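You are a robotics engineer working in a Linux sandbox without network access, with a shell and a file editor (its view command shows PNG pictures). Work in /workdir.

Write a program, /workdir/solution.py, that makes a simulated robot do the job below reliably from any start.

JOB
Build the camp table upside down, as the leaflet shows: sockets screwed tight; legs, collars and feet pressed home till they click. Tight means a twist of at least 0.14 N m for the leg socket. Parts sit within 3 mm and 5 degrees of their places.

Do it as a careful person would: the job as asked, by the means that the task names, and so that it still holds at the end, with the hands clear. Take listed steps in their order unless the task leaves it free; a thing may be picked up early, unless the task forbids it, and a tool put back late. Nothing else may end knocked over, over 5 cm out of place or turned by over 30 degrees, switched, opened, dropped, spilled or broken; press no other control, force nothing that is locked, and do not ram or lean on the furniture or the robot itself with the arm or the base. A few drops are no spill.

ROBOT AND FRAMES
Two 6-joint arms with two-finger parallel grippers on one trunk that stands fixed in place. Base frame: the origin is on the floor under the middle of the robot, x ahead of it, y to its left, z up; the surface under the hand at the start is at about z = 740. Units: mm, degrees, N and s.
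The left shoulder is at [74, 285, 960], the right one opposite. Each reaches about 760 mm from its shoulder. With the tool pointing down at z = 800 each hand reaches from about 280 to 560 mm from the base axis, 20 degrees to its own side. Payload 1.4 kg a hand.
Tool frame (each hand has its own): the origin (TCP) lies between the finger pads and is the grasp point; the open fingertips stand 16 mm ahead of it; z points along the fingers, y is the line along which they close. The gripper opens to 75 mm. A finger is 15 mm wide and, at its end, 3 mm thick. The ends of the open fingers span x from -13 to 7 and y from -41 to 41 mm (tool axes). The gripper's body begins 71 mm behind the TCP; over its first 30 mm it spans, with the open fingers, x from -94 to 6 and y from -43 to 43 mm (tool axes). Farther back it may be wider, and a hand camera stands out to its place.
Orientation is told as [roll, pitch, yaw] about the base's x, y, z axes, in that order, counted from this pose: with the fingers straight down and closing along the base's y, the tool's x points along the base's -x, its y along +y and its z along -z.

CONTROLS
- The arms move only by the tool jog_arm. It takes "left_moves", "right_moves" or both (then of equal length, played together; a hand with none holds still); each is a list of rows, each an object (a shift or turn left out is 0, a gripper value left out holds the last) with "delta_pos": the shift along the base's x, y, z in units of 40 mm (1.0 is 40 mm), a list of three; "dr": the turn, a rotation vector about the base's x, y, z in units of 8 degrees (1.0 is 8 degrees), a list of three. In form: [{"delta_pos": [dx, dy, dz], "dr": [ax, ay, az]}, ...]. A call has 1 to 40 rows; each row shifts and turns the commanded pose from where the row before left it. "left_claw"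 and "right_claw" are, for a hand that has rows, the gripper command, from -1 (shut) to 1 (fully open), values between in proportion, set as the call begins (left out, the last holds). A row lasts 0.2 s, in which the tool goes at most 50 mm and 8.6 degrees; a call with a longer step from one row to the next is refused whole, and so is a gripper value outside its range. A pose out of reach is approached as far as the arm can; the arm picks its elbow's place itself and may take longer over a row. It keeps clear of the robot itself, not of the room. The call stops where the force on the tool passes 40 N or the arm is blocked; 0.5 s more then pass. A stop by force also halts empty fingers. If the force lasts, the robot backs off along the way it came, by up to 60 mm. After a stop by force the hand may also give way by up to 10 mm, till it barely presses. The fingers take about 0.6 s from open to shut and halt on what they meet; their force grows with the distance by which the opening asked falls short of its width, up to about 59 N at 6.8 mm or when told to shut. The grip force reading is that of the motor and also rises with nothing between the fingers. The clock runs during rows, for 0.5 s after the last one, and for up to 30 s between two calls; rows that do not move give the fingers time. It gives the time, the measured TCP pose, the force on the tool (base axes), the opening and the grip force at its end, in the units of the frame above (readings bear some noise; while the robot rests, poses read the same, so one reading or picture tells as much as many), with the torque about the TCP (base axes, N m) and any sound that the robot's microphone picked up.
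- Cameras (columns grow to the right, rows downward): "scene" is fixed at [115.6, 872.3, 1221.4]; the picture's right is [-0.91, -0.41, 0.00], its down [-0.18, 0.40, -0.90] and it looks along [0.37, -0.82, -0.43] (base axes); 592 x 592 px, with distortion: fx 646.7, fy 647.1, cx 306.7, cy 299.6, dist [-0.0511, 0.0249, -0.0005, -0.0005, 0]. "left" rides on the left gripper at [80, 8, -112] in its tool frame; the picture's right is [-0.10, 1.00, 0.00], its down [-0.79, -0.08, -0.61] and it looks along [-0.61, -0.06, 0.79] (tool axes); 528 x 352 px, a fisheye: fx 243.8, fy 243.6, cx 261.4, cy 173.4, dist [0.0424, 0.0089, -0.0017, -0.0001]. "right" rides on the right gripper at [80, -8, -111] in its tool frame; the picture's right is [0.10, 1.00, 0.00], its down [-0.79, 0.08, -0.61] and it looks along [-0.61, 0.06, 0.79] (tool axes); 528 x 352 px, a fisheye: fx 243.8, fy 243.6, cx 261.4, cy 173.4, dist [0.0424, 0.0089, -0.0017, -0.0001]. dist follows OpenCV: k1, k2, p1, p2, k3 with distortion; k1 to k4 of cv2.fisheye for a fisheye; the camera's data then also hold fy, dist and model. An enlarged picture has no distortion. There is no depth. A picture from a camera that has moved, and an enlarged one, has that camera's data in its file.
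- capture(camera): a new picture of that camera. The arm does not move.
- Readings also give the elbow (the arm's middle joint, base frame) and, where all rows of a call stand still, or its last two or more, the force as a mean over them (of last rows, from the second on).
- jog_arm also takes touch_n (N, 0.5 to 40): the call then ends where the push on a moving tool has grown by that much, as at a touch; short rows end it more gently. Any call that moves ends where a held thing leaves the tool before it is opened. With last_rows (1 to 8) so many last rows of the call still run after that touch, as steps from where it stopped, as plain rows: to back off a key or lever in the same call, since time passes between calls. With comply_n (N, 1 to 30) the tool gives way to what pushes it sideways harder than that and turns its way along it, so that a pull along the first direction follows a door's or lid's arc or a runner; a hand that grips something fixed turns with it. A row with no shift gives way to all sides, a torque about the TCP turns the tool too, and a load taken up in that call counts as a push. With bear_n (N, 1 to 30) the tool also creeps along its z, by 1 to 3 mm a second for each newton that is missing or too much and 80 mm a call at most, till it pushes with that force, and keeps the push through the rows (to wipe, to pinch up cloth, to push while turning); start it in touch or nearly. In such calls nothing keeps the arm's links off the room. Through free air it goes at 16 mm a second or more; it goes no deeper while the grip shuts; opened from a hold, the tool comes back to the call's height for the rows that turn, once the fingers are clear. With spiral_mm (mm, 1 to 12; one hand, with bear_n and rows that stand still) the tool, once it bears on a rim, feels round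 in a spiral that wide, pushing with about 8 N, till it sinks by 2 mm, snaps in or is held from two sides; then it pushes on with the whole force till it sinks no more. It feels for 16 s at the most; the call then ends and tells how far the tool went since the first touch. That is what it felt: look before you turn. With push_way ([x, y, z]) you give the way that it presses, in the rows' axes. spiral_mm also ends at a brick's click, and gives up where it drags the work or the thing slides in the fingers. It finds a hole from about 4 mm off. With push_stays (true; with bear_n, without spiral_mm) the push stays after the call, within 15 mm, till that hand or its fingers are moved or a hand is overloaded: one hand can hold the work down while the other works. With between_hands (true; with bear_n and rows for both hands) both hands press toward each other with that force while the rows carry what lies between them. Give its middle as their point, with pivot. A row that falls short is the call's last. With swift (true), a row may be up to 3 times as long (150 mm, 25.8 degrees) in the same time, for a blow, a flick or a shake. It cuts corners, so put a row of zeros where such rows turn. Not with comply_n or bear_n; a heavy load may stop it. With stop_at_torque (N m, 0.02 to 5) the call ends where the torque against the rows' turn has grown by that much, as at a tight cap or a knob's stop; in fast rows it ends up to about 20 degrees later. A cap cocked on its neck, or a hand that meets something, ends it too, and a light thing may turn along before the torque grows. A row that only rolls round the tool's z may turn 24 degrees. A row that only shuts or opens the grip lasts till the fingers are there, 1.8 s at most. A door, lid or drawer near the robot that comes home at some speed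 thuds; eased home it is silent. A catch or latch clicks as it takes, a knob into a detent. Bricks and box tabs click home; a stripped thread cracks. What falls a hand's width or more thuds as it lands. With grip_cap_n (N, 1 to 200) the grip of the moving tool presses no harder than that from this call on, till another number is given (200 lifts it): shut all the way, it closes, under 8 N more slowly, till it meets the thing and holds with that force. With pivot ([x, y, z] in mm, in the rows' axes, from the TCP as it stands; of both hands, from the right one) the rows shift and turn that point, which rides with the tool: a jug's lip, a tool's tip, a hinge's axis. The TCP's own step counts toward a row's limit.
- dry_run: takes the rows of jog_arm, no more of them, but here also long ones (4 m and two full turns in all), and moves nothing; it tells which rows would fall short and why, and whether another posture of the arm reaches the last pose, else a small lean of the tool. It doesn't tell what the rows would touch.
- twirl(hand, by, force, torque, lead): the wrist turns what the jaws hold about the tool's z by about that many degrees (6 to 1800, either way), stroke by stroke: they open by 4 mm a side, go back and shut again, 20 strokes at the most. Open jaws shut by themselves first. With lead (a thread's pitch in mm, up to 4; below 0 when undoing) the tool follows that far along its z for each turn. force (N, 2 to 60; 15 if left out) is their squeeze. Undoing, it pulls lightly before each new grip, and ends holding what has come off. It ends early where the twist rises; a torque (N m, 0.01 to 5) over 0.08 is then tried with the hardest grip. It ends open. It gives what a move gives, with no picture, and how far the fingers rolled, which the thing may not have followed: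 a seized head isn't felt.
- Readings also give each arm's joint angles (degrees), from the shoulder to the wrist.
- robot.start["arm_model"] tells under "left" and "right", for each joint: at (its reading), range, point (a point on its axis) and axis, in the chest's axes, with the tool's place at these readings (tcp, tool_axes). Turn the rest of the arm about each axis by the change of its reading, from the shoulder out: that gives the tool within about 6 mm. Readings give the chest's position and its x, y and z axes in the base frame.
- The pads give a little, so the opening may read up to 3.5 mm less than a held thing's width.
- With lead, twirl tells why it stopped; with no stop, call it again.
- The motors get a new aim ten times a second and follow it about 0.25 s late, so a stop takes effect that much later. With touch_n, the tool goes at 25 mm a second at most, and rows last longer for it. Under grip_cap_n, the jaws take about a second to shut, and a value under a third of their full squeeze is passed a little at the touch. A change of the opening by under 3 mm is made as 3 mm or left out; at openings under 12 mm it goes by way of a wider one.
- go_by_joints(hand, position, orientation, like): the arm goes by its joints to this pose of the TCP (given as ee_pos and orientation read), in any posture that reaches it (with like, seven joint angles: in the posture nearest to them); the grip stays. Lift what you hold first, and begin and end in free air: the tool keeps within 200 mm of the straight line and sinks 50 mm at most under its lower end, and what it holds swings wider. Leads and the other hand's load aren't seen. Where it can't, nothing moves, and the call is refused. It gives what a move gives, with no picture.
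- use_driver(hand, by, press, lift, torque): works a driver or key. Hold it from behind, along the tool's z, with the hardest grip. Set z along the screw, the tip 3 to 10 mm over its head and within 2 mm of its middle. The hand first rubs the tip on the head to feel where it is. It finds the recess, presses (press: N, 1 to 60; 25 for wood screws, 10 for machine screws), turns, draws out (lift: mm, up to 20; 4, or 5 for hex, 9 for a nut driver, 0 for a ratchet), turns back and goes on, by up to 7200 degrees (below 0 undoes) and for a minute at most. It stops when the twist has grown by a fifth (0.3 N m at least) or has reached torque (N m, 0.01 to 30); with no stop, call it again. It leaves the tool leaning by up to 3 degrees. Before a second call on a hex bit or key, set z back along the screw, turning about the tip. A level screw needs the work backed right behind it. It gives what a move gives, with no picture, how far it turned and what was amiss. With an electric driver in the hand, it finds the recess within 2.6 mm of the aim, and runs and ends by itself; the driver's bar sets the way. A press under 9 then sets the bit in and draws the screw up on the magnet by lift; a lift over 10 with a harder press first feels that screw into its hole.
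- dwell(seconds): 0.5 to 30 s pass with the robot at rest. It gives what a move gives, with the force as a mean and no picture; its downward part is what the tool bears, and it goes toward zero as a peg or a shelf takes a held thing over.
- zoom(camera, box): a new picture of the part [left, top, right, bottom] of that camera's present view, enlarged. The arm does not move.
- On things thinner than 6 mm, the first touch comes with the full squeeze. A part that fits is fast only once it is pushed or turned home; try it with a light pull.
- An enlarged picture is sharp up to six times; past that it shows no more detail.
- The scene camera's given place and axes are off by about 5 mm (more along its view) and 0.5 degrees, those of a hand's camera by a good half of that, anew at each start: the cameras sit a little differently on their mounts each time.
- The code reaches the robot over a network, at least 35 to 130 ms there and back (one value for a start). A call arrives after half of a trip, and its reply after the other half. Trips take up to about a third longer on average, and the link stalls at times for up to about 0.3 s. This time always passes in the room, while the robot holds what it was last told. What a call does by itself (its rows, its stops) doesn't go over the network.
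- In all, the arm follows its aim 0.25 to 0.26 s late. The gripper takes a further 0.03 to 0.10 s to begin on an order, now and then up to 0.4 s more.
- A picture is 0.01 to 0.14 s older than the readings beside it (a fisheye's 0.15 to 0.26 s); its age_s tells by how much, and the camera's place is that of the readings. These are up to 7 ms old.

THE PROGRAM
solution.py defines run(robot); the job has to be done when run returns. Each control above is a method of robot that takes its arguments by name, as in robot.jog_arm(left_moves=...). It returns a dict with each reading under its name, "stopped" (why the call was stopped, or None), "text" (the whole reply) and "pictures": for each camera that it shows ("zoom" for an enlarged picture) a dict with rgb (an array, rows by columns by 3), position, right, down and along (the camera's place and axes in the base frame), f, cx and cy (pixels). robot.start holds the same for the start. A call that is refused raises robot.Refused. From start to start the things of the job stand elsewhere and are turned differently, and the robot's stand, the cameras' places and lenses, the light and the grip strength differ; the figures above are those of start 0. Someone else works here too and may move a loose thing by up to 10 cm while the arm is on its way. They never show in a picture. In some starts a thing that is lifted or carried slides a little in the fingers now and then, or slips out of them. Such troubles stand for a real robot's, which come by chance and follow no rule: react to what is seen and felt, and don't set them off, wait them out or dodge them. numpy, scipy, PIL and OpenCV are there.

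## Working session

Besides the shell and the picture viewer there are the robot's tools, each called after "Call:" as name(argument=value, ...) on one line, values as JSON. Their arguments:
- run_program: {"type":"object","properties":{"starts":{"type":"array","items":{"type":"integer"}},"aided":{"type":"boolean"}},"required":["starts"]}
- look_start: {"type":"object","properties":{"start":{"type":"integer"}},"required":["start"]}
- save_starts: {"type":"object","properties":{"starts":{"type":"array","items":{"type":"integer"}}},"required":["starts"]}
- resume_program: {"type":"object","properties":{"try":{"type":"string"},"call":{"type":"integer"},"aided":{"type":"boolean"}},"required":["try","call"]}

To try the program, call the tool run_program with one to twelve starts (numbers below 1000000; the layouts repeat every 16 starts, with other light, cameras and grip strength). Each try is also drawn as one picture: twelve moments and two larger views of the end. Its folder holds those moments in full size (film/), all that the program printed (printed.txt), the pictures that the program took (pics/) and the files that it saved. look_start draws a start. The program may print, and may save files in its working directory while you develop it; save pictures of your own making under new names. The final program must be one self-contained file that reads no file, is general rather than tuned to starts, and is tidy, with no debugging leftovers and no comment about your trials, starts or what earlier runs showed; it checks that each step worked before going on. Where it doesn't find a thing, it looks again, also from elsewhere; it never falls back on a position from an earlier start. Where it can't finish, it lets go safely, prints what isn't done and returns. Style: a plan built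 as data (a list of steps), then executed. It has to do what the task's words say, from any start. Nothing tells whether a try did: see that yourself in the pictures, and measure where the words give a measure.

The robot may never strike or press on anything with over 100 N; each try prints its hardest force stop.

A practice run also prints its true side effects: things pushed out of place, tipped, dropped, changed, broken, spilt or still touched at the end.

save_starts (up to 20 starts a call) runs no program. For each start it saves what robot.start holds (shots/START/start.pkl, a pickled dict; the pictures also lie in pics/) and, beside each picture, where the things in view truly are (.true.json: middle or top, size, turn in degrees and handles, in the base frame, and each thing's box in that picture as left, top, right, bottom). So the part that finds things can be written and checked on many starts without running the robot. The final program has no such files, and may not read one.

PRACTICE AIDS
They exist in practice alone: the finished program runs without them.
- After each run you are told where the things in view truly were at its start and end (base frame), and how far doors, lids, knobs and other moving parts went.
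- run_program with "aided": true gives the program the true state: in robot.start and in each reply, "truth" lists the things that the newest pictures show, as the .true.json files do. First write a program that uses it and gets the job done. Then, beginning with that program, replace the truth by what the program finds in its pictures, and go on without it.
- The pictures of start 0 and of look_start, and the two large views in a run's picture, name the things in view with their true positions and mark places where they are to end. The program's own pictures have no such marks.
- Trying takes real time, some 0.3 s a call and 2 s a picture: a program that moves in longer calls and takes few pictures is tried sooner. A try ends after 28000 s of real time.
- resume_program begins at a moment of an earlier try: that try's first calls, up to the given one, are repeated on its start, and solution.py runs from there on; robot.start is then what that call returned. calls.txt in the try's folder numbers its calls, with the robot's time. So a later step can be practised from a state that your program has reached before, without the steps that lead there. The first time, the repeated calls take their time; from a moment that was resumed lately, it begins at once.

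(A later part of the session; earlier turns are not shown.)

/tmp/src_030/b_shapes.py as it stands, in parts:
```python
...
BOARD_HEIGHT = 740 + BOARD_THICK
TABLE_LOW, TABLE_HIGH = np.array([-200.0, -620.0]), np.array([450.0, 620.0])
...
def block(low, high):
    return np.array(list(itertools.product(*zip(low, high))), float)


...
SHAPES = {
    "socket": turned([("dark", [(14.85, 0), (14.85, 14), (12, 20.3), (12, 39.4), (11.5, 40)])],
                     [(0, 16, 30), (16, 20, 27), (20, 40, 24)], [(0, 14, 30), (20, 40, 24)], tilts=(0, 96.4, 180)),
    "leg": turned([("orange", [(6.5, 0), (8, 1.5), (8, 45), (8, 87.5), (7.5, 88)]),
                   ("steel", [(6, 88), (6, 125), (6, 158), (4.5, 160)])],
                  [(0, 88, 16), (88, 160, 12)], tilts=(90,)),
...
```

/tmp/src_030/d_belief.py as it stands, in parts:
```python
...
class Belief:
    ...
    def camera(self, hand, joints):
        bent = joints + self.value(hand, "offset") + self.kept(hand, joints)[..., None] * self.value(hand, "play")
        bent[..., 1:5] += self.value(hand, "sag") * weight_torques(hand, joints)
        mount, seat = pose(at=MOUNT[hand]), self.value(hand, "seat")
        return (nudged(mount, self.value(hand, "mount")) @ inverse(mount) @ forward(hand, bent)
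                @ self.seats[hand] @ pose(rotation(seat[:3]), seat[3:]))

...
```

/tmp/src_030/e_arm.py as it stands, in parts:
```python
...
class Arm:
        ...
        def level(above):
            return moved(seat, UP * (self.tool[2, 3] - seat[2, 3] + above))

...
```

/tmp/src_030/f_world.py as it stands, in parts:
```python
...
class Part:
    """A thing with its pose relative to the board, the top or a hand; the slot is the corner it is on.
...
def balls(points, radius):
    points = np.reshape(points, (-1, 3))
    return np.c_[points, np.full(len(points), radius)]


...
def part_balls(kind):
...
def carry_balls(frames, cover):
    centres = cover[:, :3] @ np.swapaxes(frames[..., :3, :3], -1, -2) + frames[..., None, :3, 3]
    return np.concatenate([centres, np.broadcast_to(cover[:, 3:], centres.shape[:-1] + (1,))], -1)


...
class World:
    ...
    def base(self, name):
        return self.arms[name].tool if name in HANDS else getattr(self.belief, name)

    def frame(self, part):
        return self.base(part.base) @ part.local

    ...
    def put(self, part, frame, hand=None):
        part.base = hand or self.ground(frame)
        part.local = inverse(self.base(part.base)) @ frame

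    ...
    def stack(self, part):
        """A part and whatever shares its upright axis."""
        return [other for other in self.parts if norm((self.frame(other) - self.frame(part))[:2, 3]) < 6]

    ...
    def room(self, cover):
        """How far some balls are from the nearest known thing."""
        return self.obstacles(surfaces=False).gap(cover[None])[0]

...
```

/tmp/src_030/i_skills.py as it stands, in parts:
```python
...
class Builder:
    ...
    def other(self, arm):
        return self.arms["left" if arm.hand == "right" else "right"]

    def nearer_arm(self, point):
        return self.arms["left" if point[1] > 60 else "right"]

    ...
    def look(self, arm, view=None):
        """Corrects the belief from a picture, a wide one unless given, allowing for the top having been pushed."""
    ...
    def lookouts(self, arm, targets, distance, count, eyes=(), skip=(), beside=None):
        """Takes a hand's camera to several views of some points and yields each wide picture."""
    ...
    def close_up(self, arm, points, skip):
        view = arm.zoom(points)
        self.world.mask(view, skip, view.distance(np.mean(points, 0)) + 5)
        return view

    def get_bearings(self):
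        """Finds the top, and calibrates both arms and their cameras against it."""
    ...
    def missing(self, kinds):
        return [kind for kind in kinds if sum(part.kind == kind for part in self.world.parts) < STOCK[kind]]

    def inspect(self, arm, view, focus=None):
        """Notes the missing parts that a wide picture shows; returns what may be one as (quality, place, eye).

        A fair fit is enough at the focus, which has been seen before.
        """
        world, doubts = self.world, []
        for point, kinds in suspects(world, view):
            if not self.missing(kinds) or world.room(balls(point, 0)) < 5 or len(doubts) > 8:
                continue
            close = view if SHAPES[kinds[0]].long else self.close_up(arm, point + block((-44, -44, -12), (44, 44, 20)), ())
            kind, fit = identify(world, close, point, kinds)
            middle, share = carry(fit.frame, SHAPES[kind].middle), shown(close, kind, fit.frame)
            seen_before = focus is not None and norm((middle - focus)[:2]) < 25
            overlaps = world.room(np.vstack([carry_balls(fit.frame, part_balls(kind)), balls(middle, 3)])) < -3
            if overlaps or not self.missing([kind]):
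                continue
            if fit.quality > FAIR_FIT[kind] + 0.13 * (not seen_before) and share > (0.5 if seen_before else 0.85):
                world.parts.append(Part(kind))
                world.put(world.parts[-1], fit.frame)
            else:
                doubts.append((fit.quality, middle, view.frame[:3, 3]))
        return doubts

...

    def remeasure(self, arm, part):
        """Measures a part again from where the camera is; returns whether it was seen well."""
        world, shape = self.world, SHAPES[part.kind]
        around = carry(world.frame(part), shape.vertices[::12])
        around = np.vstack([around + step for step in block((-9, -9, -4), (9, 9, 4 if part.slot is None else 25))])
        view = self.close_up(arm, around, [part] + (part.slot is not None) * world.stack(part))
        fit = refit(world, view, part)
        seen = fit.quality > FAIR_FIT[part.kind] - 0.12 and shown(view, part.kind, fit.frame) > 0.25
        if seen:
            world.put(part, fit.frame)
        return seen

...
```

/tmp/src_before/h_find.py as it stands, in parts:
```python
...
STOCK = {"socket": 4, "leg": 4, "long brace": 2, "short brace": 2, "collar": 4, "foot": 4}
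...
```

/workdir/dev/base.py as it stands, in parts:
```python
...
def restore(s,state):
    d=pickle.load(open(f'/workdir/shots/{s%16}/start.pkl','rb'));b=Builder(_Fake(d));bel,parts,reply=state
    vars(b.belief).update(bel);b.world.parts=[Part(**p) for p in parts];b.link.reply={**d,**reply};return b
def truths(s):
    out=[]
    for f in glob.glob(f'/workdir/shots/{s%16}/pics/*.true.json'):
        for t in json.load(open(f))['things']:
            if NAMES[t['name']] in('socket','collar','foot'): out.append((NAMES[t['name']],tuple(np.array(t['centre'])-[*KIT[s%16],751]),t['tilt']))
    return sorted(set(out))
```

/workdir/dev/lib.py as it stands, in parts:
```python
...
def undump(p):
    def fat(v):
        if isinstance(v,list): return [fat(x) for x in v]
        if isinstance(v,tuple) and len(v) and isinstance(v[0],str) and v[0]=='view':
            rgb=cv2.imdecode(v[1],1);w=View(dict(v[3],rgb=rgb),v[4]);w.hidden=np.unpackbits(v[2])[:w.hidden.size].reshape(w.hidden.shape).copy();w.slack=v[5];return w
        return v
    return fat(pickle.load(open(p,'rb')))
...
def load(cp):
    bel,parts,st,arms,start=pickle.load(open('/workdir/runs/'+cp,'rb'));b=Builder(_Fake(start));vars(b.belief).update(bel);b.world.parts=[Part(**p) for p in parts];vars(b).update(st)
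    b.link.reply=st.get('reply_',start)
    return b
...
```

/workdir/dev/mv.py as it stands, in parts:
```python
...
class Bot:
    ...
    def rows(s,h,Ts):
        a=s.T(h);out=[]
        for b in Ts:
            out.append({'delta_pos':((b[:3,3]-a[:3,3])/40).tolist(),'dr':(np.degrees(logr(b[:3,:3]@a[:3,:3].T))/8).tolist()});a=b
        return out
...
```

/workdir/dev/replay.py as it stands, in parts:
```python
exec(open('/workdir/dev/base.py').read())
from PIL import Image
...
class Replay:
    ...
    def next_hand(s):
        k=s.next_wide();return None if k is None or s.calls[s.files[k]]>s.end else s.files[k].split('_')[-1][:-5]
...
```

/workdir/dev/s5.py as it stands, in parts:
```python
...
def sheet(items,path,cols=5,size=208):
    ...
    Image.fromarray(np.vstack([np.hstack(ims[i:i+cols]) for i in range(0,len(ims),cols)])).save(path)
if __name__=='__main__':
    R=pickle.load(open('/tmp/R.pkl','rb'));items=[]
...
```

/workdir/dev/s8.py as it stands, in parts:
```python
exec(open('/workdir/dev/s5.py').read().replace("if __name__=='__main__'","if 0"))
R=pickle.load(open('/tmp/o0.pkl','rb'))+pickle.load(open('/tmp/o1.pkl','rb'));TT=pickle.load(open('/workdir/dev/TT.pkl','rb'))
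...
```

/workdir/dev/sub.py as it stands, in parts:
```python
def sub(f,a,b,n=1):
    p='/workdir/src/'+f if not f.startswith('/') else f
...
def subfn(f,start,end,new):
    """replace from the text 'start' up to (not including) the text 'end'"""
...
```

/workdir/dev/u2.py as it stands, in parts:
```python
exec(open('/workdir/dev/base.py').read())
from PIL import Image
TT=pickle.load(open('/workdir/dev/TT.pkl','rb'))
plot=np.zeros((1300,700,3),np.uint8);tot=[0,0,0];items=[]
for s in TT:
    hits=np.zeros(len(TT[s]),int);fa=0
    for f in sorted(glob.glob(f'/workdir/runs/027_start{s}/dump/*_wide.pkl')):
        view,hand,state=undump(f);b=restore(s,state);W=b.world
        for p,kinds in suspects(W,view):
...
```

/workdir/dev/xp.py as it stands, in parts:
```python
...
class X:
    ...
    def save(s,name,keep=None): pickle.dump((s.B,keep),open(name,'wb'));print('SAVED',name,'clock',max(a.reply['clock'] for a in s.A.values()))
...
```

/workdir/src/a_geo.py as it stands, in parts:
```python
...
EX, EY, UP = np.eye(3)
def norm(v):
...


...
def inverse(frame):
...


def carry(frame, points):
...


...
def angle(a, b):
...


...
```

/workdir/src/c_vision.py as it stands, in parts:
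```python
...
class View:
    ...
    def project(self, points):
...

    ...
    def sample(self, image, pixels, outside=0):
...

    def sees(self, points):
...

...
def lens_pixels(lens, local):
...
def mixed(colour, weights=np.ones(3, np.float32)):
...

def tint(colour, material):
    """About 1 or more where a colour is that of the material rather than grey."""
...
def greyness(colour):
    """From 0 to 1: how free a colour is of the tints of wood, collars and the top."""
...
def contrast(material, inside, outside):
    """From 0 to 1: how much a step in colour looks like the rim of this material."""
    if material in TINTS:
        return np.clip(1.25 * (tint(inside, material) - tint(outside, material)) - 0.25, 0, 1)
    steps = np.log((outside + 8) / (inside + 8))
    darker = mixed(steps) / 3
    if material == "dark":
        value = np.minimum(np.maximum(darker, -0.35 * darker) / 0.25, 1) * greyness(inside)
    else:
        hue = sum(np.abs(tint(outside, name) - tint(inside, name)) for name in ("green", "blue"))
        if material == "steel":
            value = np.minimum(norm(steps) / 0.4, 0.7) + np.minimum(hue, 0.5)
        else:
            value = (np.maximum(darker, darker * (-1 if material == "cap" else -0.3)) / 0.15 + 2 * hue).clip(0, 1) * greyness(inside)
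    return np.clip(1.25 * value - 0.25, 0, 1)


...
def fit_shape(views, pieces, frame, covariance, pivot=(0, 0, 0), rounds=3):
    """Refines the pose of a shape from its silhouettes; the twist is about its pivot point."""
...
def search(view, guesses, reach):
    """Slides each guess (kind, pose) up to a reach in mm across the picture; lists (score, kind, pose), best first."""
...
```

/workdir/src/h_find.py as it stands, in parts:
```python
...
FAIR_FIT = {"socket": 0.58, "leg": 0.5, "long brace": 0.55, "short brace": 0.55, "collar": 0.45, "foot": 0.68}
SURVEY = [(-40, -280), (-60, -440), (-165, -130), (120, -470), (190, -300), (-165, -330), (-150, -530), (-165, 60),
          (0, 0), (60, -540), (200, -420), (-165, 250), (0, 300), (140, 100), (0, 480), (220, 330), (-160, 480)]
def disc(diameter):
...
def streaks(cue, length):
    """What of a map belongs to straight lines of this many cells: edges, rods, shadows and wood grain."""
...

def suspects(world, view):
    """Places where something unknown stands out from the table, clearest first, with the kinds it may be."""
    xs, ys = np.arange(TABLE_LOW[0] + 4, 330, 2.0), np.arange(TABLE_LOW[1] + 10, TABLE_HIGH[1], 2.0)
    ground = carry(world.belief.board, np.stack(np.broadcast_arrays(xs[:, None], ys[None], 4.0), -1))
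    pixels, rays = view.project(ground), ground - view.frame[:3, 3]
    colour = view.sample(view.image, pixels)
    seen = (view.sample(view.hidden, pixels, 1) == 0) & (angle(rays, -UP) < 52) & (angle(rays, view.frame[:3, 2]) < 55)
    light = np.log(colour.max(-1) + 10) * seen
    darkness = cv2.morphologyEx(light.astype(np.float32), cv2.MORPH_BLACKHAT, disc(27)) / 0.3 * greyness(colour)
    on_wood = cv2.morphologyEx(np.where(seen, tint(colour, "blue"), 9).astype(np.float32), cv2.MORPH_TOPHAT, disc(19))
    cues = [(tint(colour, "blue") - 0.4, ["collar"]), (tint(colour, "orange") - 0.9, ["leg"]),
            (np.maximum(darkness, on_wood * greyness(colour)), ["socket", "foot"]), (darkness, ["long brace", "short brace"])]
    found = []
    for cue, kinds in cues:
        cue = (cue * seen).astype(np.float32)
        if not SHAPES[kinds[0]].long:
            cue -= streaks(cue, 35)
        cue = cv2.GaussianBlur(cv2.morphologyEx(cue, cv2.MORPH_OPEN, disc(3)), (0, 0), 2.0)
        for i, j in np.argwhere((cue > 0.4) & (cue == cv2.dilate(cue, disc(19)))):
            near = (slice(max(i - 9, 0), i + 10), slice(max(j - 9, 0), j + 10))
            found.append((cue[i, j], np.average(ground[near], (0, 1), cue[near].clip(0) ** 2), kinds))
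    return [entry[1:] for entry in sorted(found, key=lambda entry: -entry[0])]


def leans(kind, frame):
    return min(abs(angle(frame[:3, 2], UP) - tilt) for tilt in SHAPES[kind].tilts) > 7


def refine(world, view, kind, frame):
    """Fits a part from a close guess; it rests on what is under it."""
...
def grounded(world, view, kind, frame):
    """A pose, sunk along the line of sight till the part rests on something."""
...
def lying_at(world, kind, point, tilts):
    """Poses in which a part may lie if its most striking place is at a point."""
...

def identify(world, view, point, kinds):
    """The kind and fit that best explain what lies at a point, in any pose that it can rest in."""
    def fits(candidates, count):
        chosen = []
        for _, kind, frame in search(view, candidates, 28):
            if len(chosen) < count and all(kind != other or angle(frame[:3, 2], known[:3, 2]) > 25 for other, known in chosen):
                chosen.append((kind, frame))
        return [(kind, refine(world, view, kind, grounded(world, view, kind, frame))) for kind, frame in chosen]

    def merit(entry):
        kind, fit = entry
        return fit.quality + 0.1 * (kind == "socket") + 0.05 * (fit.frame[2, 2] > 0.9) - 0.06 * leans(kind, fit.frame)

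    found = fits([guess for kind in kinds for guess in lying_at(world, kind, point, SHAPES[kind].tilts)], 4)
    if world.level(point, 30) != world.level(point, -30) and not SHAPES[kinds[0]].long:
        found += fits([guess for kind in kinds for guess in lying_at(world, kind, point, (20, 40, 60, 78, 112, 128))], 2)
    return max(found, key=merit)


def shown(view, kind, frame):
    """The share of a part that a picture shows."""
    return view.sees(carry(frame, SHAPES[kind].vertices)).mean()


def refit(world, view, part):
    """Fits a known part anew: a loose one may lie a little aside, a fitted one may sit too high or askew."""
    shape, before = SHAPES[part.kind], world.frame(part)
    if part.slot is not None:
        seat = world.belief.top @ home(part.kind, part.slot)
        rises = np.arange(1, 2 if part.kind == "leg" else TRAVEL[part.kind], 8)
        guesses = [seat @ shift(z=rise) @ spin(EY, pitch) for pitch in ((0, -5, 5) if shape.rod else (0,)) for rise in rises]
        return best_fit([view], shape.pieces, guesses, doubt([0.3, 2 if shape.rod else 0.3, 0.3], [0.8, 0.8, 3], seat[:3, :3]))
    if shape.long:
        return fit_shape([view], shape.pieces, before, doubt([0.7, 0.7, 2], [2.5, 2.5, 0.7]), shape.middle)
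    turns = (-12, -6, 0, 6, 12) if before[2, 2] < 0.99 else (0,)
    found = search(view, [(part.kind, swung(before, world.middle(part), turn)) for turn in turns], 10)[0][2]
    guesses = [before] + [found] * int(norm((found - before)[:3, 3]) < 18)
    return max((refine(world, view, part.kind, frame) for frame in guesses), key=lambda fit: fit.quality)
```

View /tmp/a.png

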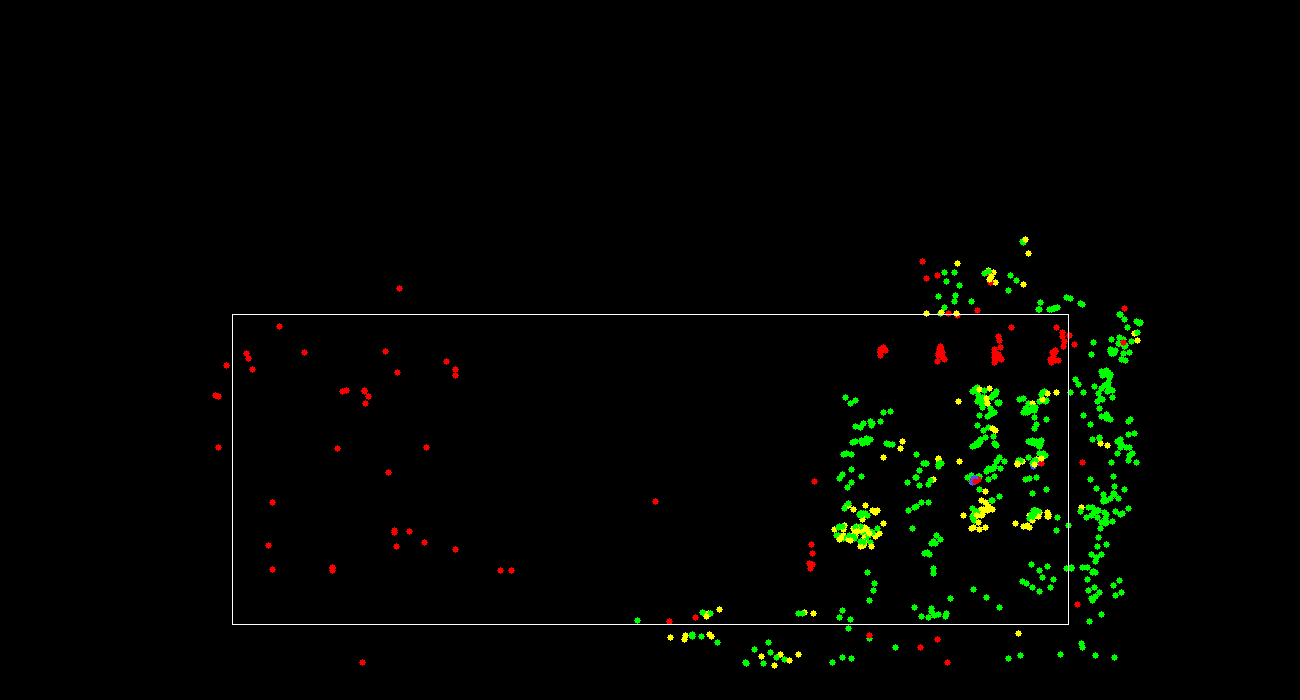

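```bash
cd /workdir; cat > dev/u4.py <<'E'
exec(open('/workdir/dev/base.py').read())
from PIL import Image
TT=pickle.load(open('/workdir/dev/TT.pkl','rb'));rows=[]
for s,k in ((20,6),(25,6),(19,6),(24,6),(21,6),(27,6)):
    t=TT[s][k];ims=[]
    for f in sorted(glob.glob(f'/workdir/runs/027_start{s}/dump/*_wide.pkl')):
        view,hand,state=undump(f);b=restore(s,state);W=b.world;p=carry(b.belief.board,t[1])
        if not view.sees([p])[0] or angle(p-view.frame[:3,3],-UP)>60: continue
        xs,ys=np.arange(60,-60,-0.8),np.arange(60,-60,-0.8)
        g=carry(b.belief.board,np.stack(np.broadcast_arrays(t[1][0]+xs[:,None],t[1][1]+ys[None],4.0),-1));px=view.project(g)
        im=view.sample(view.rgb,px)//(1+view.sample(view.hidden,px,1))[...,None];im=np.clip(im*1.4,0,255).astype(np.uint8)
        for q,kinds in suspects(W,view):
            if SHAPES[kinds[0]].long: continue
            q=carry(inverse(b.belief.board),q)-t[1];cv2.circle(im,(int((60-q[1])/0.8),int((60-q[0])/0.8)),3,(255,0,0),-1)
        cv2.putText(im,f"{s} {angle(p-view.frame[:3,3],-UP):.0f} {angle(p-view.frame[:3,3],view.frame[:3,2]):.0f}",(2,12),0,0.42,(255,255,0),1);ims.append(im)
    ims=(ims+[np.zeros((150,150,3),np.uint8)]*7)[:7];rows.append(np.hstack(ims))
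Image.fromarray(np.vstack(rows)).save('/tmp/a.png')
E
OMP_NUM_THREADS=1 python dev/u4.py
```

```text
(no output)
```

View /tmp/a.png

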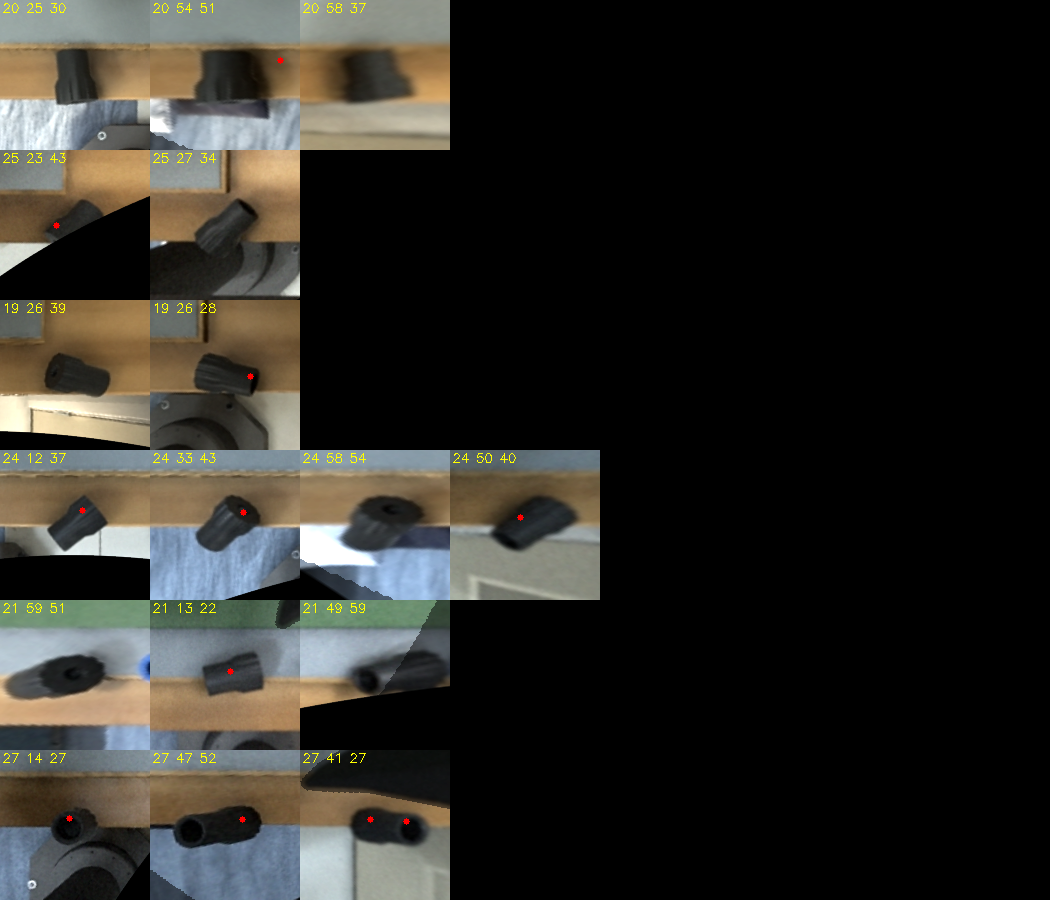

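```bash
cd /workdir; cat > /tmp/e.py <<'E'
exec(open('/workdir/dev/sub.py').read())
subfn('h_find.py','def suspects(','def leans(','''def peaks(values, seen, size):
    """How far patches of a map, under so many cells across, rise above what is seen around them."""
    sums, counts = (cv2.blur(np.float32(image), (61, 61)) for image in (values * seen, seen))
    return cv2.morphologyEx(np.float32(np.where(seen, values, sums / (counts + 1e-4))), cv2.MORPH_TOPHAT, disc(size))


def suspects(world, view):
    """Places where something unknown stands out from the table, clearest first, with the kinds it may be."""
    xs, ys = np.arange(TABLE_LOW[0] - 30, 330, 2.0), np.arange(TABLE_LOW[1] + 10, TABLE_HIGH[1], 2.0)
    ground = carry(world.belief.board, np.stack(np.broadcast_arrays(xs[:, None], ys[None], 4.0), -1))
    pixels, rays = view.project(ground), ground - view.frame[:3, 3]
    colour = view.sample(view.image, pixels)
    seen = (view.sample(view.hidden, pixels, 1) == 0) & (angle(rays, -UP) < 52) & (angle(rays, view.frame[:3, 2]) < 55)
    seen[xs < TABLE_LOW[0] + 6] = False
    dark = peaks(-np.log(colour.max(-1) + 10), seen, 27) / 0.3 * greyness(colour)
    on_wood = peaks(tint(colour, "blue"), seen, 19) * greyness(colour)
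    cues = [(tint(colour, "blue") - 0.4, ["collar"]), (tint(colour, "orange") - 0.9, ["leg"]),
            (np.maximum(dark, on_wood), ["socket", "foot"]), (dark, ["long brace", "short brace"])]
    found = []
    for cue, kinds in cues:
        cue = np.float32(cue * seen)
        if not SHAPES[kinds[0]].long:
            cue -= streaks(cue, 35)
        cue = cv2.GaussianBlur(cv2.morphologyEx(cue, cv2.MORPH_OPEN, disc(3)), (0, 0), 2.0)
        for i, j in np.argwhere((cue > 0.4) & (cue == cv2.dilate(cue, disc(19)))):
            near = (slice(max(i - 9, 0), i + 10), slice(max(j - 9, 0), j + 10))
            found.append((cue[i, j] + 9 * (kinds == ["collar"]), np.average(ground[near], (0, 1), cue[near].clip(0) ** 2), kinds))
    return [entry[1:] for entry in sorted(found, key=lambda entry: -entry[0])]


''')
E
python /tmp/e.py; OMP_NUM_THREADS=1 python dev/u4.py & OMP_NUM_THREADS=1 python dev/u2.py; wait; OMP_NUM_THREADS=1 python - <<'E'
from PIL import Image
E
```

```text
16 [4 4 4 3 4 6 6 5 2 7 2] 34
17 [3 5 1 4 4 5 3 7 4 6 4] 34
18 [3 3 3 4 3 2 3 3 4 4 8 4] 20
19 [ 2  4  4  3  3  4  2  4 11  2  4  5] 20
20 [3 3 4 3 5 4 1 4 3 2 5] 21
21 [3 5 5 3 3 5 1 7 3 6 6 5] 40
24 [3 4 3 2 5 2 3 5 6 4 7 4] 14
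25 [5 5 3 3 4 5 2 4 5 7 4 3] 32
27 [4 3 4 3 2 3 3 3 4 4 4 3] 22
28 [2 3 5 1 2 5 4 8 1 4 5 5] 16
29 [3 4 2 4 2 3 3 6 4 4 2 3] 20
30 [4 2 2 5 3 2 4 7 3 4 2] 24
```

View /tmp/a.png

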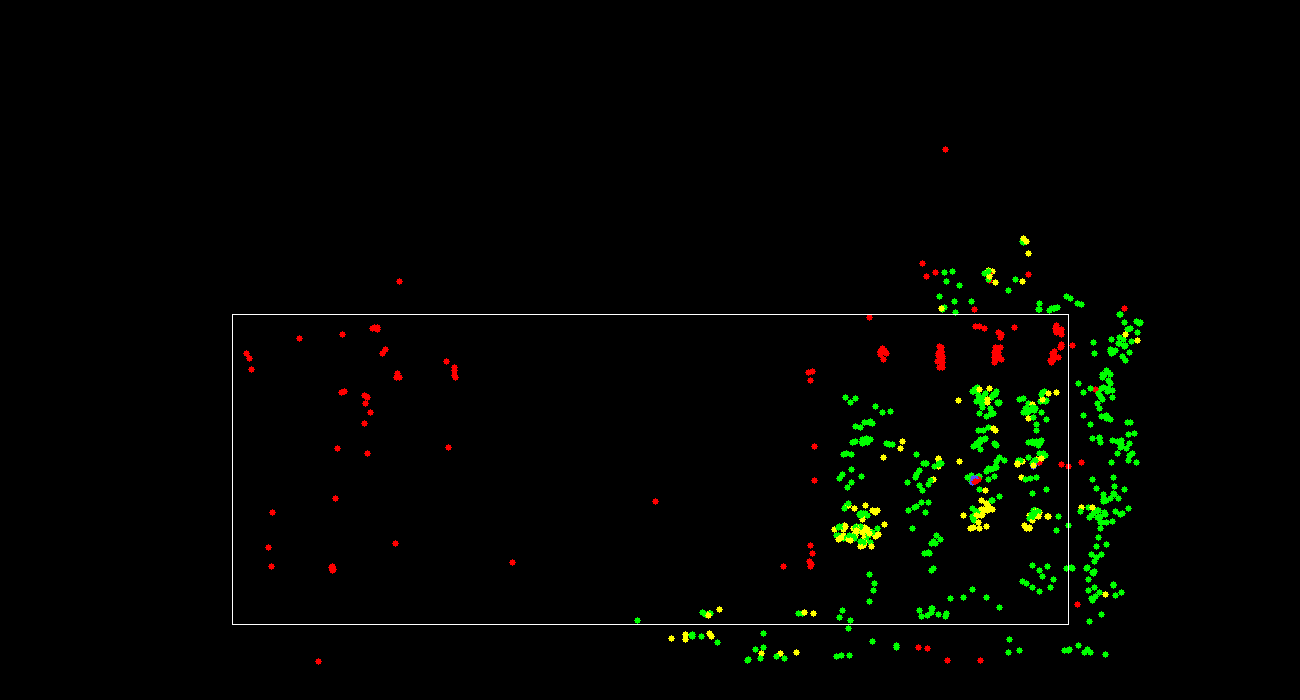

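```bash
cd /workdir; cat > /tmp/e.py <<'E'
exec(open('/workdir/dev/sub.py').read())
subfn('h_find.py','def shown(','def refit(','''def shown(view, kind, frame):
    """The share of a part's outline that a picture shows."""
    hull = cv2.convexHull(np.float32(view.project(carry(frame, SHAPES[kind].vertices))))[:, 0]
    ahead = np.roll(hull, 1, 0)
    return np.average(1 - view.sample(view.hidden, np.linspace(hull, ahead, 7), 1).mean(0), weights=norm(ahead - hull))


@dataclass(eq=False)
class Sighting:
    """What a picture suggests: a kind, its fit, the share of it in view, and where it was seen from."""
    kind: str
    fit: Fit
    share: float
    eye: np.ndarray

    @property
    def middle(self):
        return carry(self.fit.frame, SHAPES[self.kind].middle)

    @property
    def clear(self):
        """Whether it needs no second look; a foot on its side is easily mistaken."""
        toppled = self.kind == "foot" and self.fit.frame[2, 2] < 0.9
        return self.fit.quality > FAIR_FIT[self.kind] + 0.13 and self.share > 0.85 and not toppled

    def bears_out(self, other):
        fair = all(one.fit.quality > FAIR_FIT[one.kind] and one.share > 0.4 for one in (self, other))
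        apart = angle(self.eye - self.middle, other.eye - self.middle) > 10
        return fair and apart and self.kind == other.kind and norm(self.middle - other.middle) < 7


''')
subfn('i_skills.py','    def inspect(self','    def remeasure(','''    def inspect(self, arm, view, doubts, first=()):
        """Notes the missing parts that a wide picture shows clearly or bears out; adds what may be one to the doubts."""
        world = self.world
        for point, kinds in [*first, *suspects(world, view)][:24]:
            if not self.missing(kinds) or world.room(balls(point, 0)) < 5:
                continue
            close = view if SHAPES[kinds[0]].long else self.close_up(arm, point + block((-44, -44, -12), (44, 44, 20)), ())
            kind, fit = identify(world, close, point, kinds)
            seen = Sighting(kind, fit, shown(close, kind, fit.frame), view.frame[:3, 3])
            overlaps = world.room(np.vstack([carry_balls(fit.frame, part_balls(kind)), balls(seen.middle, 3)])) < -3
            if overlaps or not self.missing([kind]):
                continue
            backers = [other for other in doubts if seen.bears_out(other)]
            if seen.clear or backers:
                world.parts.append(Part(kind))
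                world.put(world.parts[-1], max(seen, *backers, seen, key=lambda one: one.fit.quality * one.share).fit.frame)
            elif fit.quality > 0.45:
                doubts.append(seen)

    def survey(self, kinds):
        """Looks over the table, and again at whatever was in doubt, until all parts of these kinds are known."""
        def look_at(target, eyes=(), first=()):
            for arm in (self.nearer_arm(target), self.other(self.nearer_arm(target))):
                for view in self.lookouts(arm, [target], 220, 1, eyes) if self.missing(kinds) else ():
                    return self.inspect(arm, view, doubts, first)

        places, doubts, checked = [carry(self.belief.board, (x, y, 0)) for x, y in SURVEY], [], []
        if self.last_seen is not None:
            near = np.r_[self.last_seen[:2], BOARD_HEIGHT]
            places, self.last_seen = sorted([near, *places], key=lambda place: norm(place - near)), None
        for some in (places[:3], places[3:7], places[7:]):
            for place in some:
                look_at(place)
            for _ in range(4):
                unsure = [one for one in doubts if self.world.room(balls(one.middle, 0)) > 5 and self.missing(LOOKALIKES[one.kind])
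                          and sum(norm(one.middle - place) < 25 for place in checked) < 1 + (one.fit.quality > 0.7)]
                if unsure:
                    best = max(unsure, key=lambda one: one.fit.quality * (1 + one.share))
                    checked.append(best.middle)
                    eyes = [one.eye for one in doubts if norm(one.middle - best.middle) < 25]
                    look_at(best.middle, eyes, [(best.middle, LOOKALIKES[best.kind])])

''')
sub('h_find.py','''SURVEY = [''','''LOOKALIKES = {kind: list(kinds) for kinds in (("socket", "foot"), ("collar",), ("leg",), ("long brace", "short brace")) for kind in kinds}
SURVEY = [''')
E
python /tmp/e.py; cat > dev/u3.py <<'E'
exec(open('/workdir/dev/replay.py').read())
exec(open('/workdir/dev/s5.py').read().split('\n',1)[1].replace("if __name__=='__main__'","if 0"))
TT=pickle.load(open('/workdir/dev/TT.pkl','rb'))
_id=identify;LOG=[]
def identify(world,view,point,kinds):
    k,f=_id(world,view,point,kinds);LOG.append((view,k,f,point,kinds));return k,f
for run in sys.argv[1:]:
    t0=time.process_time();s=int(run.split('start')[1]);R=Replay(run);b=R.b;b.get_bearings();W=b.world;R.made=R.zooms=0
    T=TT.get(16+s%16) or [(k,np.array(c),t) for k,c,t in truths(s)];doubts=[];views=0;LOG.clear();acc=[]
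    _cu=b.close_up
    def cu(arm,points,skip):
        R.want=lens_pixels(arm.lens,carry(inverse(b.belief.camera(arm.hand,arm.joints)),np.mean(points,0)));return _cu(arm,points,skip)
    b.close_up=cu
    while R.next_hand() and b.missing(STOCK):
        arm=b.arms[R.next_hand()];view=b.look(arm);views+=1;n=len(W.parts);b.inspect(arm,view,doubts);acc+=[views]*(len(W.parts)-n)
    out=[]
    for p,v in zip(W.parts[16:],acc):
        c=carry(inverse(b.belief.board),W.middle(p));tilt=angle(W.frame(p)[:3,2],UP)
        t=min(T,key=lambda t:norm(t[1]-c));ok=norm(t[1]-c)<6 and t[0]==p.kind and abs(t[2]-tilt)<15
        out.append(f"{p.kind[0]}{v}" if ok else f"?{p.kind[0]}{v}{c.round().astype(int).tolist()}t{tilt:.0f}")
    print(run,s%16,'views',views,'zooms',R.zooms,'made',R.made,f'{time.process_time()-t0:.0f}s',*out,'MISSING',b.missing(STOCK),flush=True)
    for d in doubts:
        if W.room(balls(d.middle,0))>5: print('     doubt',d.kind,carry(inverse(b.belief.board),d.middle).round(),f't{angle(d.fit.frame[:3,2],UP):.0f} q{d.fit.quality:.2f} v{d.share:.2f}')
    sheet([(v,k,f.frame,f"{k[0]}{angle(f.frame[:3,2],UP):.0f} q{f.quality:.2f} v{shown(v,k,f.frame):.2f}") for v,k,f,_,_ in LOG[:48]],f'/tmp/id_{s}.png',8,140)
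E
export OMP_NUM_THREADS=1; (python dev/u3.py 030_start{44,45,46,47,48,49} > /tmp/l1 2>&1 & python dev/u3.py 030_start{50,51,52,53,54,55} > /tmp/l2 2>&1; wait); cat /tmp/l1 /tmp/l2
```

```text
030_start44 12 views 23 zooms 67 made 13 138s c1 c1 c1 s1 s1 f1 s1 f2 c3 f3 f6 MISSING ['socket']
     doubt foot [ 195. -300.    1.] t83 q0.59 v1.00
     doubt foot [  81. -161.   21.] t134 q0.59 v1.00
     doubt socket [ 185. -290.    4.] t96 q0.83 v0.58
     doubt socket [ 184. -290.    4.] t96 q0.82 v0.62
     doubt socket [ 185. -290.    4.] t96 q0.80 v0.76
     doubt socket [ 184. -292.    3.] t96 q0.82 v0.62
030_start45 13 views 7 zooms 28 made 6 49s c1 c1 c2 s2 f2 f2 f3 c4 s6 s6 s7 f7 MISSING []
030_start46 14 views 6 zooms 20 made 0 38s c1 c1 c1 ?c1[-10, -325, 6]t0 f1 s2 f2 f2 s2 f2 s4 s6 MISSING []
030_start47 15 views 6 zooms 23 made 5 33s ?c1[-17, -373, 6]t0 s1 f1 ?s1[-110, -445, 3]t96 f1 c2 c2 s2 f2 c6 s6 MISSING ['foot']
     doubt foot [  68. -385.   12.] t0 q0.94 v0.64
     doubt foot [  67. -385.   11.] t1 q0.64 v1.00
030_start48 0 views 22 zooms 33 made 2 46s c1 c1 s1 f1 c2 f2 f2 f2 s2 s6 s7 MISSING ['collar']
     doubt foot [ 198. -265.   -1.] t86 q0.72 v0.53
     doubt collar [ -46. -383.    5.] t0 q0.67 v0.66
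     doubt collar [ -46. -384.    5.] t0 q0.78 v0.36
030_start49 1 views 6 zooms 21 made 5 26s c1 c2 ?c2[5, -389, 6]t0 f2 f2 f2 f2 s2 s2 s6 s6 MISSING ['collar']
     doubt foot [ 205. -257.    0.] t0 q0.68 v0.36
     doubt collar [ 201. -329.   -5.] t0 q0.90 v0.77
030_start50 2 views 26 zooms 42 made 9 102s c1 c1 c1 f1 f1 f1 s3 c4 s6 s6 MISSING ['socket', 'foot']
     doubt foot [ 104. -463.    1.] t180 q0.51 v1.00
     doubt foot [ 126. -472.    1.] t85 q0.49 v1.00
     doubt foot [ 127. -474.    2.] t0 q0.51 v1.00
     doubt socket [ 111. -465.    5.] t97 q0.64 v1.00
     doubt foot [ 123. -478.    2.] t0 q0.49 v1.00
     doubt foot [  37. -398.   13.] t83 q0.47 v1.00
     doubt foot [ 127. -471.    1.] t85 q0.59 v1.00
     doubt foot [ 107. -462.    2.] t85 q0.50 v1.00
     doubt socket [ 110. -463.    5.] t97 q0.57 v1.00
     doubt foot [  46. -398.   11.] t85 q0.50 v1.00
030_start51 3 views 6 zooms 19 made 3 29s c1 c1 c1 s1 f1 f1 f2 f2 c6 s6 s6 s6 MISSING []
030_start52 4 views 19 zooms 32 made 1 67s c1 c1 c1 c1 s1 f1 f1 f1 s2 s6 f6 MISSING ['socket']
     doubt foot [-109. -415.   12.] t86 q0.56 v1.00
     doubt foot [ 208. -350.    0.] t85 q0.55 v0.61
     doubt socket [ -98. -161.   27.] t73 q0.46 v0.69
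     doubt socket [ 194. -347.   12.] t132 q0.89 v0.49
     doubt socket [ 214. -344.    3.] t96 q0.88 v0.49
     doubt socket [  81. -169.   27.] t128 q0.58 v1.00
030_start53 5 views 10 zooms 38 made 9 61s c1 c1 c1 c1 f1 f1 s1 f1 s2 f2 s8 MISSING ['socket']
     doubt socket [ -77. -157.   19.] t96 q0.71 v0.29
     doubt socket [   2. -413.   13.] t96 q0.71 v0.24
     doubt socket [   8. -415.   19.] t72 q0.91 v0.21
     doubt socket [ 195. -319.    3.] t96 q0.75 v0.72
030_start54 6 views 2 zooms 15 made 2 18s c1 c1 s1 s1 s1 f1 f1 c2 ?c2[-45, -385, 6]t0 ?f2[73, -379, 12]t1 ?s2[-82, -447, 3]t97 f2 MISSING []
030_start55 7 views 6 zooms 21 made 1 27s c1 c1 f1 ?f1[30, -385, 11]t1 ?s1[-65, -279, 14]t97 f1 ?c2[76, -334, 6]t1 s2 f2 c3 s3 s6 MISSING []
```

View /tmp/id_50.png

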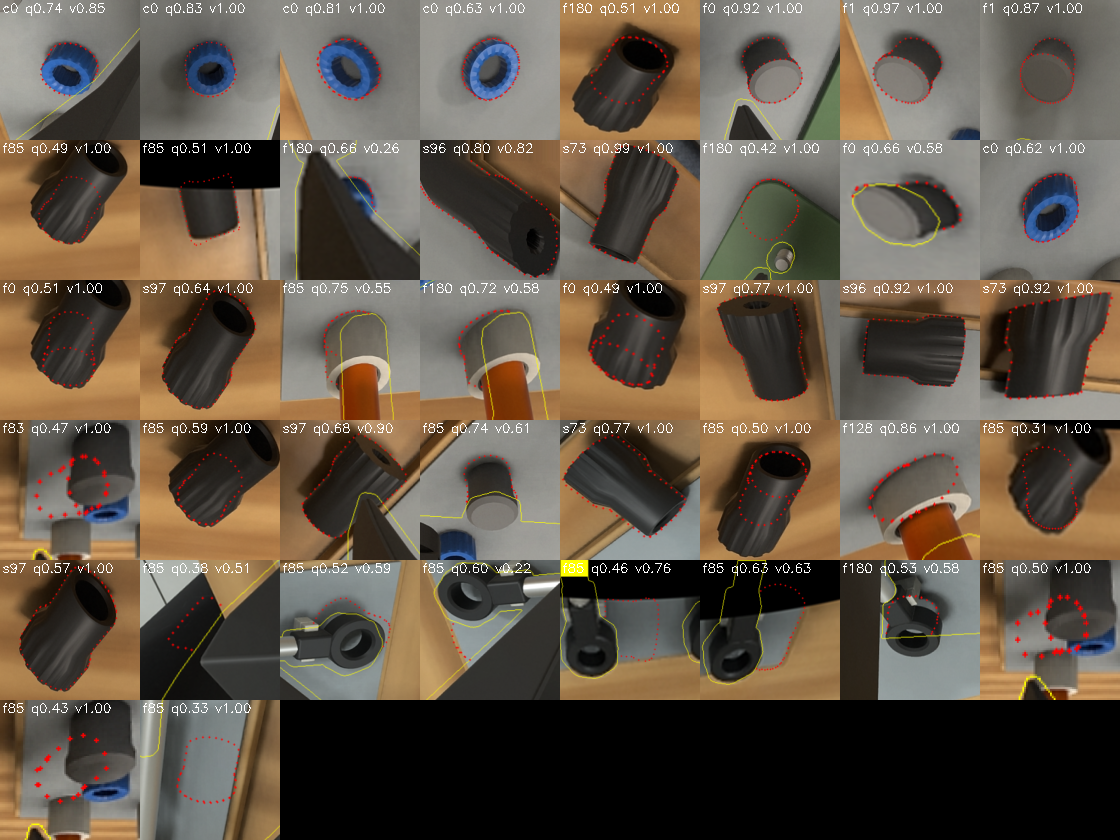

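View /tmp/id_52.png

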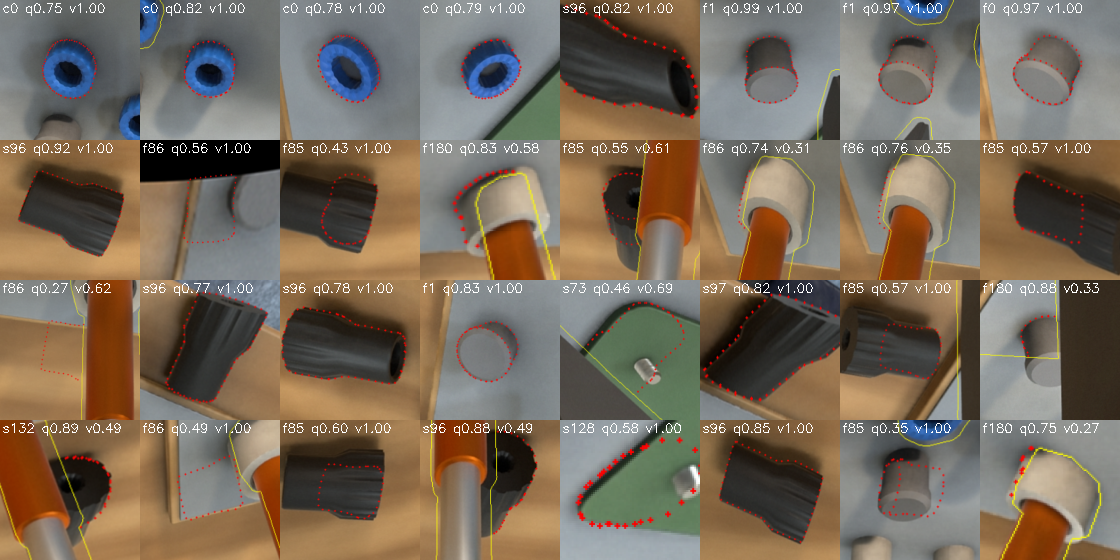

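```bash
cd /workdir; cat > /tmp/e.py <<'E'
exec(open('/workdir/dev/sub.py').read())
subfn('h_find.py','def identify(','def shown(','''def identify(world, view, point, kinds):
    """The kind and fit that best explain what lies at a point, in any pose that it can rest in."""
    def fits(candidates, count):
        chosen = []
        for _, kind, frame in search(view, candidates, 28):
            axes = [known[:3, 2] for other, known in chosen if other == kind]
            if len(axes) < count and all(angle(frame[:3, 2], axis) > 25 for axis in axes):
                chosen.append((kind, frame))
        return [(kind, refine(world, view, kind, grounded(world, view, kind, frame))) for kind, frame in chosen]

    def merit(entry):
        kind, fit = entry
        return fit.quality + 0.12 * (kind == "socket") + 0.05 * (fit.frame[2, 2] > 0.9) - 0.06 * leans(kind, fit.frame)

    found = fits([guess for kind in kinds for guess in lying_at(world, kind, point, SHAPES[kind].tilts)], 3)
    middle = max((carry(fit.frame, SHAPES[kind].middle) for kind, fit in found), key=lambda middle: -norm(middle - point))
    if world.level(middle, 24) != world.level(middle, -24) and not SHAPES[kinds[0]].long:
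        found += fits([guess for kind in kinds for guess in lying_at(world, kind, point, (20, 40, 60, 78, 112, 128))], 2)
    return max(found, key=merit)


'''.replace("""    middle = max((carry(fit.frame, SHAPES[kind].middle) for kind, fit in found), key=lambda middle: -norm(middle - point))
    if world.level(middle, 24) != world.level(middle, -24) and""","""    if world.level(point, 30) != world.level(point, -30) and"""))
subfn('c_vision.py','''    darker = mixed(steps) / 3''','''    return np.clip(1.25 * value''','''    darker = mixed(steps) / 3
    hue = sum(np.abs(tint(outside, name) - tint(inside, name)) for name in ("green", "blue"))
    if material == "steel":
        value = np.minimum(norm(steps) / 0.4, 0.7) + np.minimum(hue, 0.5)
    elif material == "dark":
        value = (np.maximum(darker, -0.35 * darker) / 0.25 + np.maximum(hue - 0.4, 0)).clip(0, 1) * greyness(inside)
    else:
        value = (np.maximum(darker, darker * (-1 if material == "cap" else -0.3)) / 0.15 + 2 * hue).clip(0, 1) * greyness(inside)
''')
sub('h_find.py','''        toppled = self.kind == "foot" and self.fit.frame[2, 2] < 0.9
        return self.fit.quality > FAIR_FIT[self.kind] + 0.13 and self.share > 0.85 and not toppled
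''','''        enough = self.share > 0.6 if self.kind != "foot" else self.share > 0.85 and self.fit.frame[2, 2] > 0.9
        return enough and self.fit.quality > FAIR_FIT[self.kind] + 0.13
''')
E
python /tmp/e.py; export OMP_NUM_THREADS=1; (python dev/u3.py 030_start{44,46,48,50} 028_start{32,33,34,35,36,37} > /tmp/l1 2>&1 & python dev/u3.py 030_start{47,52,53} 028_start{38,39,40,41,42,43}  > /tmp/l2 2>&1; wait); cat /tmp/l1 /tmp/l2
```

```text
030_start44 12 views 6 zooms 22 made 3 38s c1 c1 c1 s1 s1 f1 s1 s1 f2 c3 f3 f6 MISSING []
030_start46 14 views 6 zooms 20 made 0 39s c1 c1 c1 ?c1[-10, -325, 6]t0 f1 s2 f2 f2 s2 f2 s4 s6 MISSING []
     doubt socket [-39.  -8.  19.] t96 q0.46 v0.38
030_start48 0 views 6 zooms 28 made 1 49s c1 c1 s1 f1 c2 f2 f2 f2 s2 s4 ?c6[-45, -384, 6]t0 s6 MISSING []
     doubt socket [ 197. -256.    3.] t97 q0.55 v0.47
030_start50 2 views 26 zooms 38 made 9 93s c1 c1 c1 c1 f1 f1 f1 s3 s3 s4 s6 MISSING ['foot']
Traceback (most recent call last):
  File "/workdir/dev/u3.py", line 8, in <module>
    t0=time.process_time();s=int(run.split('start')[1]);R=Replay(run);b=R.b;b.get_bearings();W=b.world;R.made=R.zooms=0
                                                                            ~~~~~~~~~~~~~~^^
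  File "/workdir/src/i_skills.py", line 99, in get_bearings
    scene = self.link.call("capture", camera="scene")["pictures"]["scene"]
            ~~~~~~~~~~~~~~^^^^^^^^^^^^^^^^^^^^^^^^^^^
  File "<string>", line 32, in call
AssertionError: ('scene', '/workdir/runs/028_start32/pics/001_left.json')
030_start47 15 views 6 zooms 22 made 6 38s ?c1[-17, -373, 6]t0 s1 s1 f1 ?s1[-110, -445, 3]t96 s1 f1 c2 c2 f2 c6 MISSING ['foot']
     doubt foot [  68. -385.   12.] t0 q0.94 v0.64
     doubt foot [  67. -385.   11.] t1 q0.64 v1.00
030_start52 4 views 11 zooms 28 made 1 68s c1 c1 c1 c1 s1 f1 f1 f1 s2 s6 f6 ?s11[214, -345, 3]t96 MISSING []
     doubt foot [-109. -414.   11.] t86 q0.56 v1.00
     doubt socket [ -98. -160.   27.] t127 q0.47 v0.67
030_start53 5 views 10 zooms 31 made 3 64s c1 c1 c1 c1 f1 f1 s1 s1 f1 f2 s8 s10 MISSING []
     doubt socket [ -77. -157.   19.] t96 q0.71 v0.29
     doubt socket [   4. -414.   13.] t97 q0.78 v0.25
     doubt socket [  -5. -419.   23.] t37 q0.75 v0.26
Traceback (most recent call last):
  File "/workdir/dev/u3.py", line 8, in <module>
    t0=time.process_time();s=int(run.split('start')[1]);R=Replay(run);b=R.b;b.get_bearings();W=b.world;R.made=R.zooms=0
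                                                                            ~~~~~~~~~~~~~~^^
  File "/workdir/src/i_skills.py", line 99, in get_bearings
    scene = self.link.call("capture", camera="scene")["pictures"]["scene"]
            ~~~~~~~~~~~~~~^^^^^^^^^^^^^^^^^^^^^^^^^^^
  File "<string>", line 32, in call
AssertionError: ('scene', '/workdir/runs/028_start38/pics/001_left.json')
```

```bash
cd /workdir; ls runs/030_start45/dump | sed 's/^[0-9]*_[0-9]*_//' | sort | uniq -c; cat > dev/u5.py <<'E'
exec(open('/workdir/dev/base.py').read())
out={}
for f in sorted(glob.glob('/workdir/runs/030_start4[579]/dump/*.pkl')+glob.glob('/workdir/runs/030_start5[14]/dump/*.pkl')):
    if not any(k in f for k in('socket','brace')) or 'refit' in f or 'obs' in f: continue
    views,kind,frame,cov,pivot=undump(f);r=fit_shape(views,SHAPES[kind].pieces,frame,cov,pivot);out[f]=(carry(r.frame,pivot),r.quality,r.frame)
pickle.dump(out,open(sys.argv[1],'wb'))
E
export OMP_NUM_THREADS=1; (SRC=/tmp/src_030 python dev/u5.py /tmp/a.pkl & python dev/u5.py /tmp/b.pkl; wait); python - <<'E'
import pickle,numpy as np,re
a,b=(pickle.load(open(f'/tmp/{x}.pkl','rb')) for x in 'ab');G={}
for f in a: G.setdefault(re.sub(r'.*/\d+_\d+_','',f),[]).append((np.linalg.norm(a[f][0]-b[f][0]),a[f][1],b[f][1]))
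for k,v in G.items(): v=np.array(v);print(k,len(v),np.percentile(v[:,0],[50,90,100]).round(2),v[:,1:].mean(0).round(2),v[:,1:].min(0).round(2))
E
```

```text
     46 anchored_leg.pkl
      8 anchored_socket.pkl
     15 anchored_stud.pkl
      8 find_fingers_x.pkl
      4 gauge_collar.pkl
      4 gauge_foot.pkl
      4 gauge_leg.pkl
     18 gauge_longbrace.pkl
      8 gauge_shortbrace.pkl
      6 gauge_socket.pkl
      4 measure_hold_collar.pkl
      4 measure_hold_foot.pkl
      4 measure_hold_leg.pkl
      2 measure_hold_longbrace.pkl
      2 measure_hold_shortbrace.pkl
      8 measure_hold_socket.pkl
      2 obs.pkl
      4 refit_collar.pkl
      4 refit_foot.pkl
      4 refit_leg.pkl
      4 refit_longbrace.pkl
      4 refit_shortbrace.pkl
     15 refit_socket.pkl
measure_hold_socket.pkl 39 [0.   0.04 0.53] [0.91 0.92] [0.71 0.72]
gauge_socket.pkl 32 [0.   0.01 0.06] [0.91 0.92] [0.64 0.66]
anchored_socket.pkl 43 [0.01 0.04 0.33] [0.9  0.91] [0.68 0.73]
measure_hold_longbrace.pkl 14 [0.   0.08 0.2 ] [0.69 0.7 ] [0.25 0.25]
gauge_longbrace.pkl 109 [0.19 2.98 7.42] [0.52 0.52] [0.14 0.18]
measure_hold_shortbrace.pkl 10 [0.01 0.26 2.12] [0.73 0.75] [0.61 0.64]
gauge_shortbrace.pkl 30 [0.02 2.88 6.93] [0.67 0.66] [0.19 0.21]
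```

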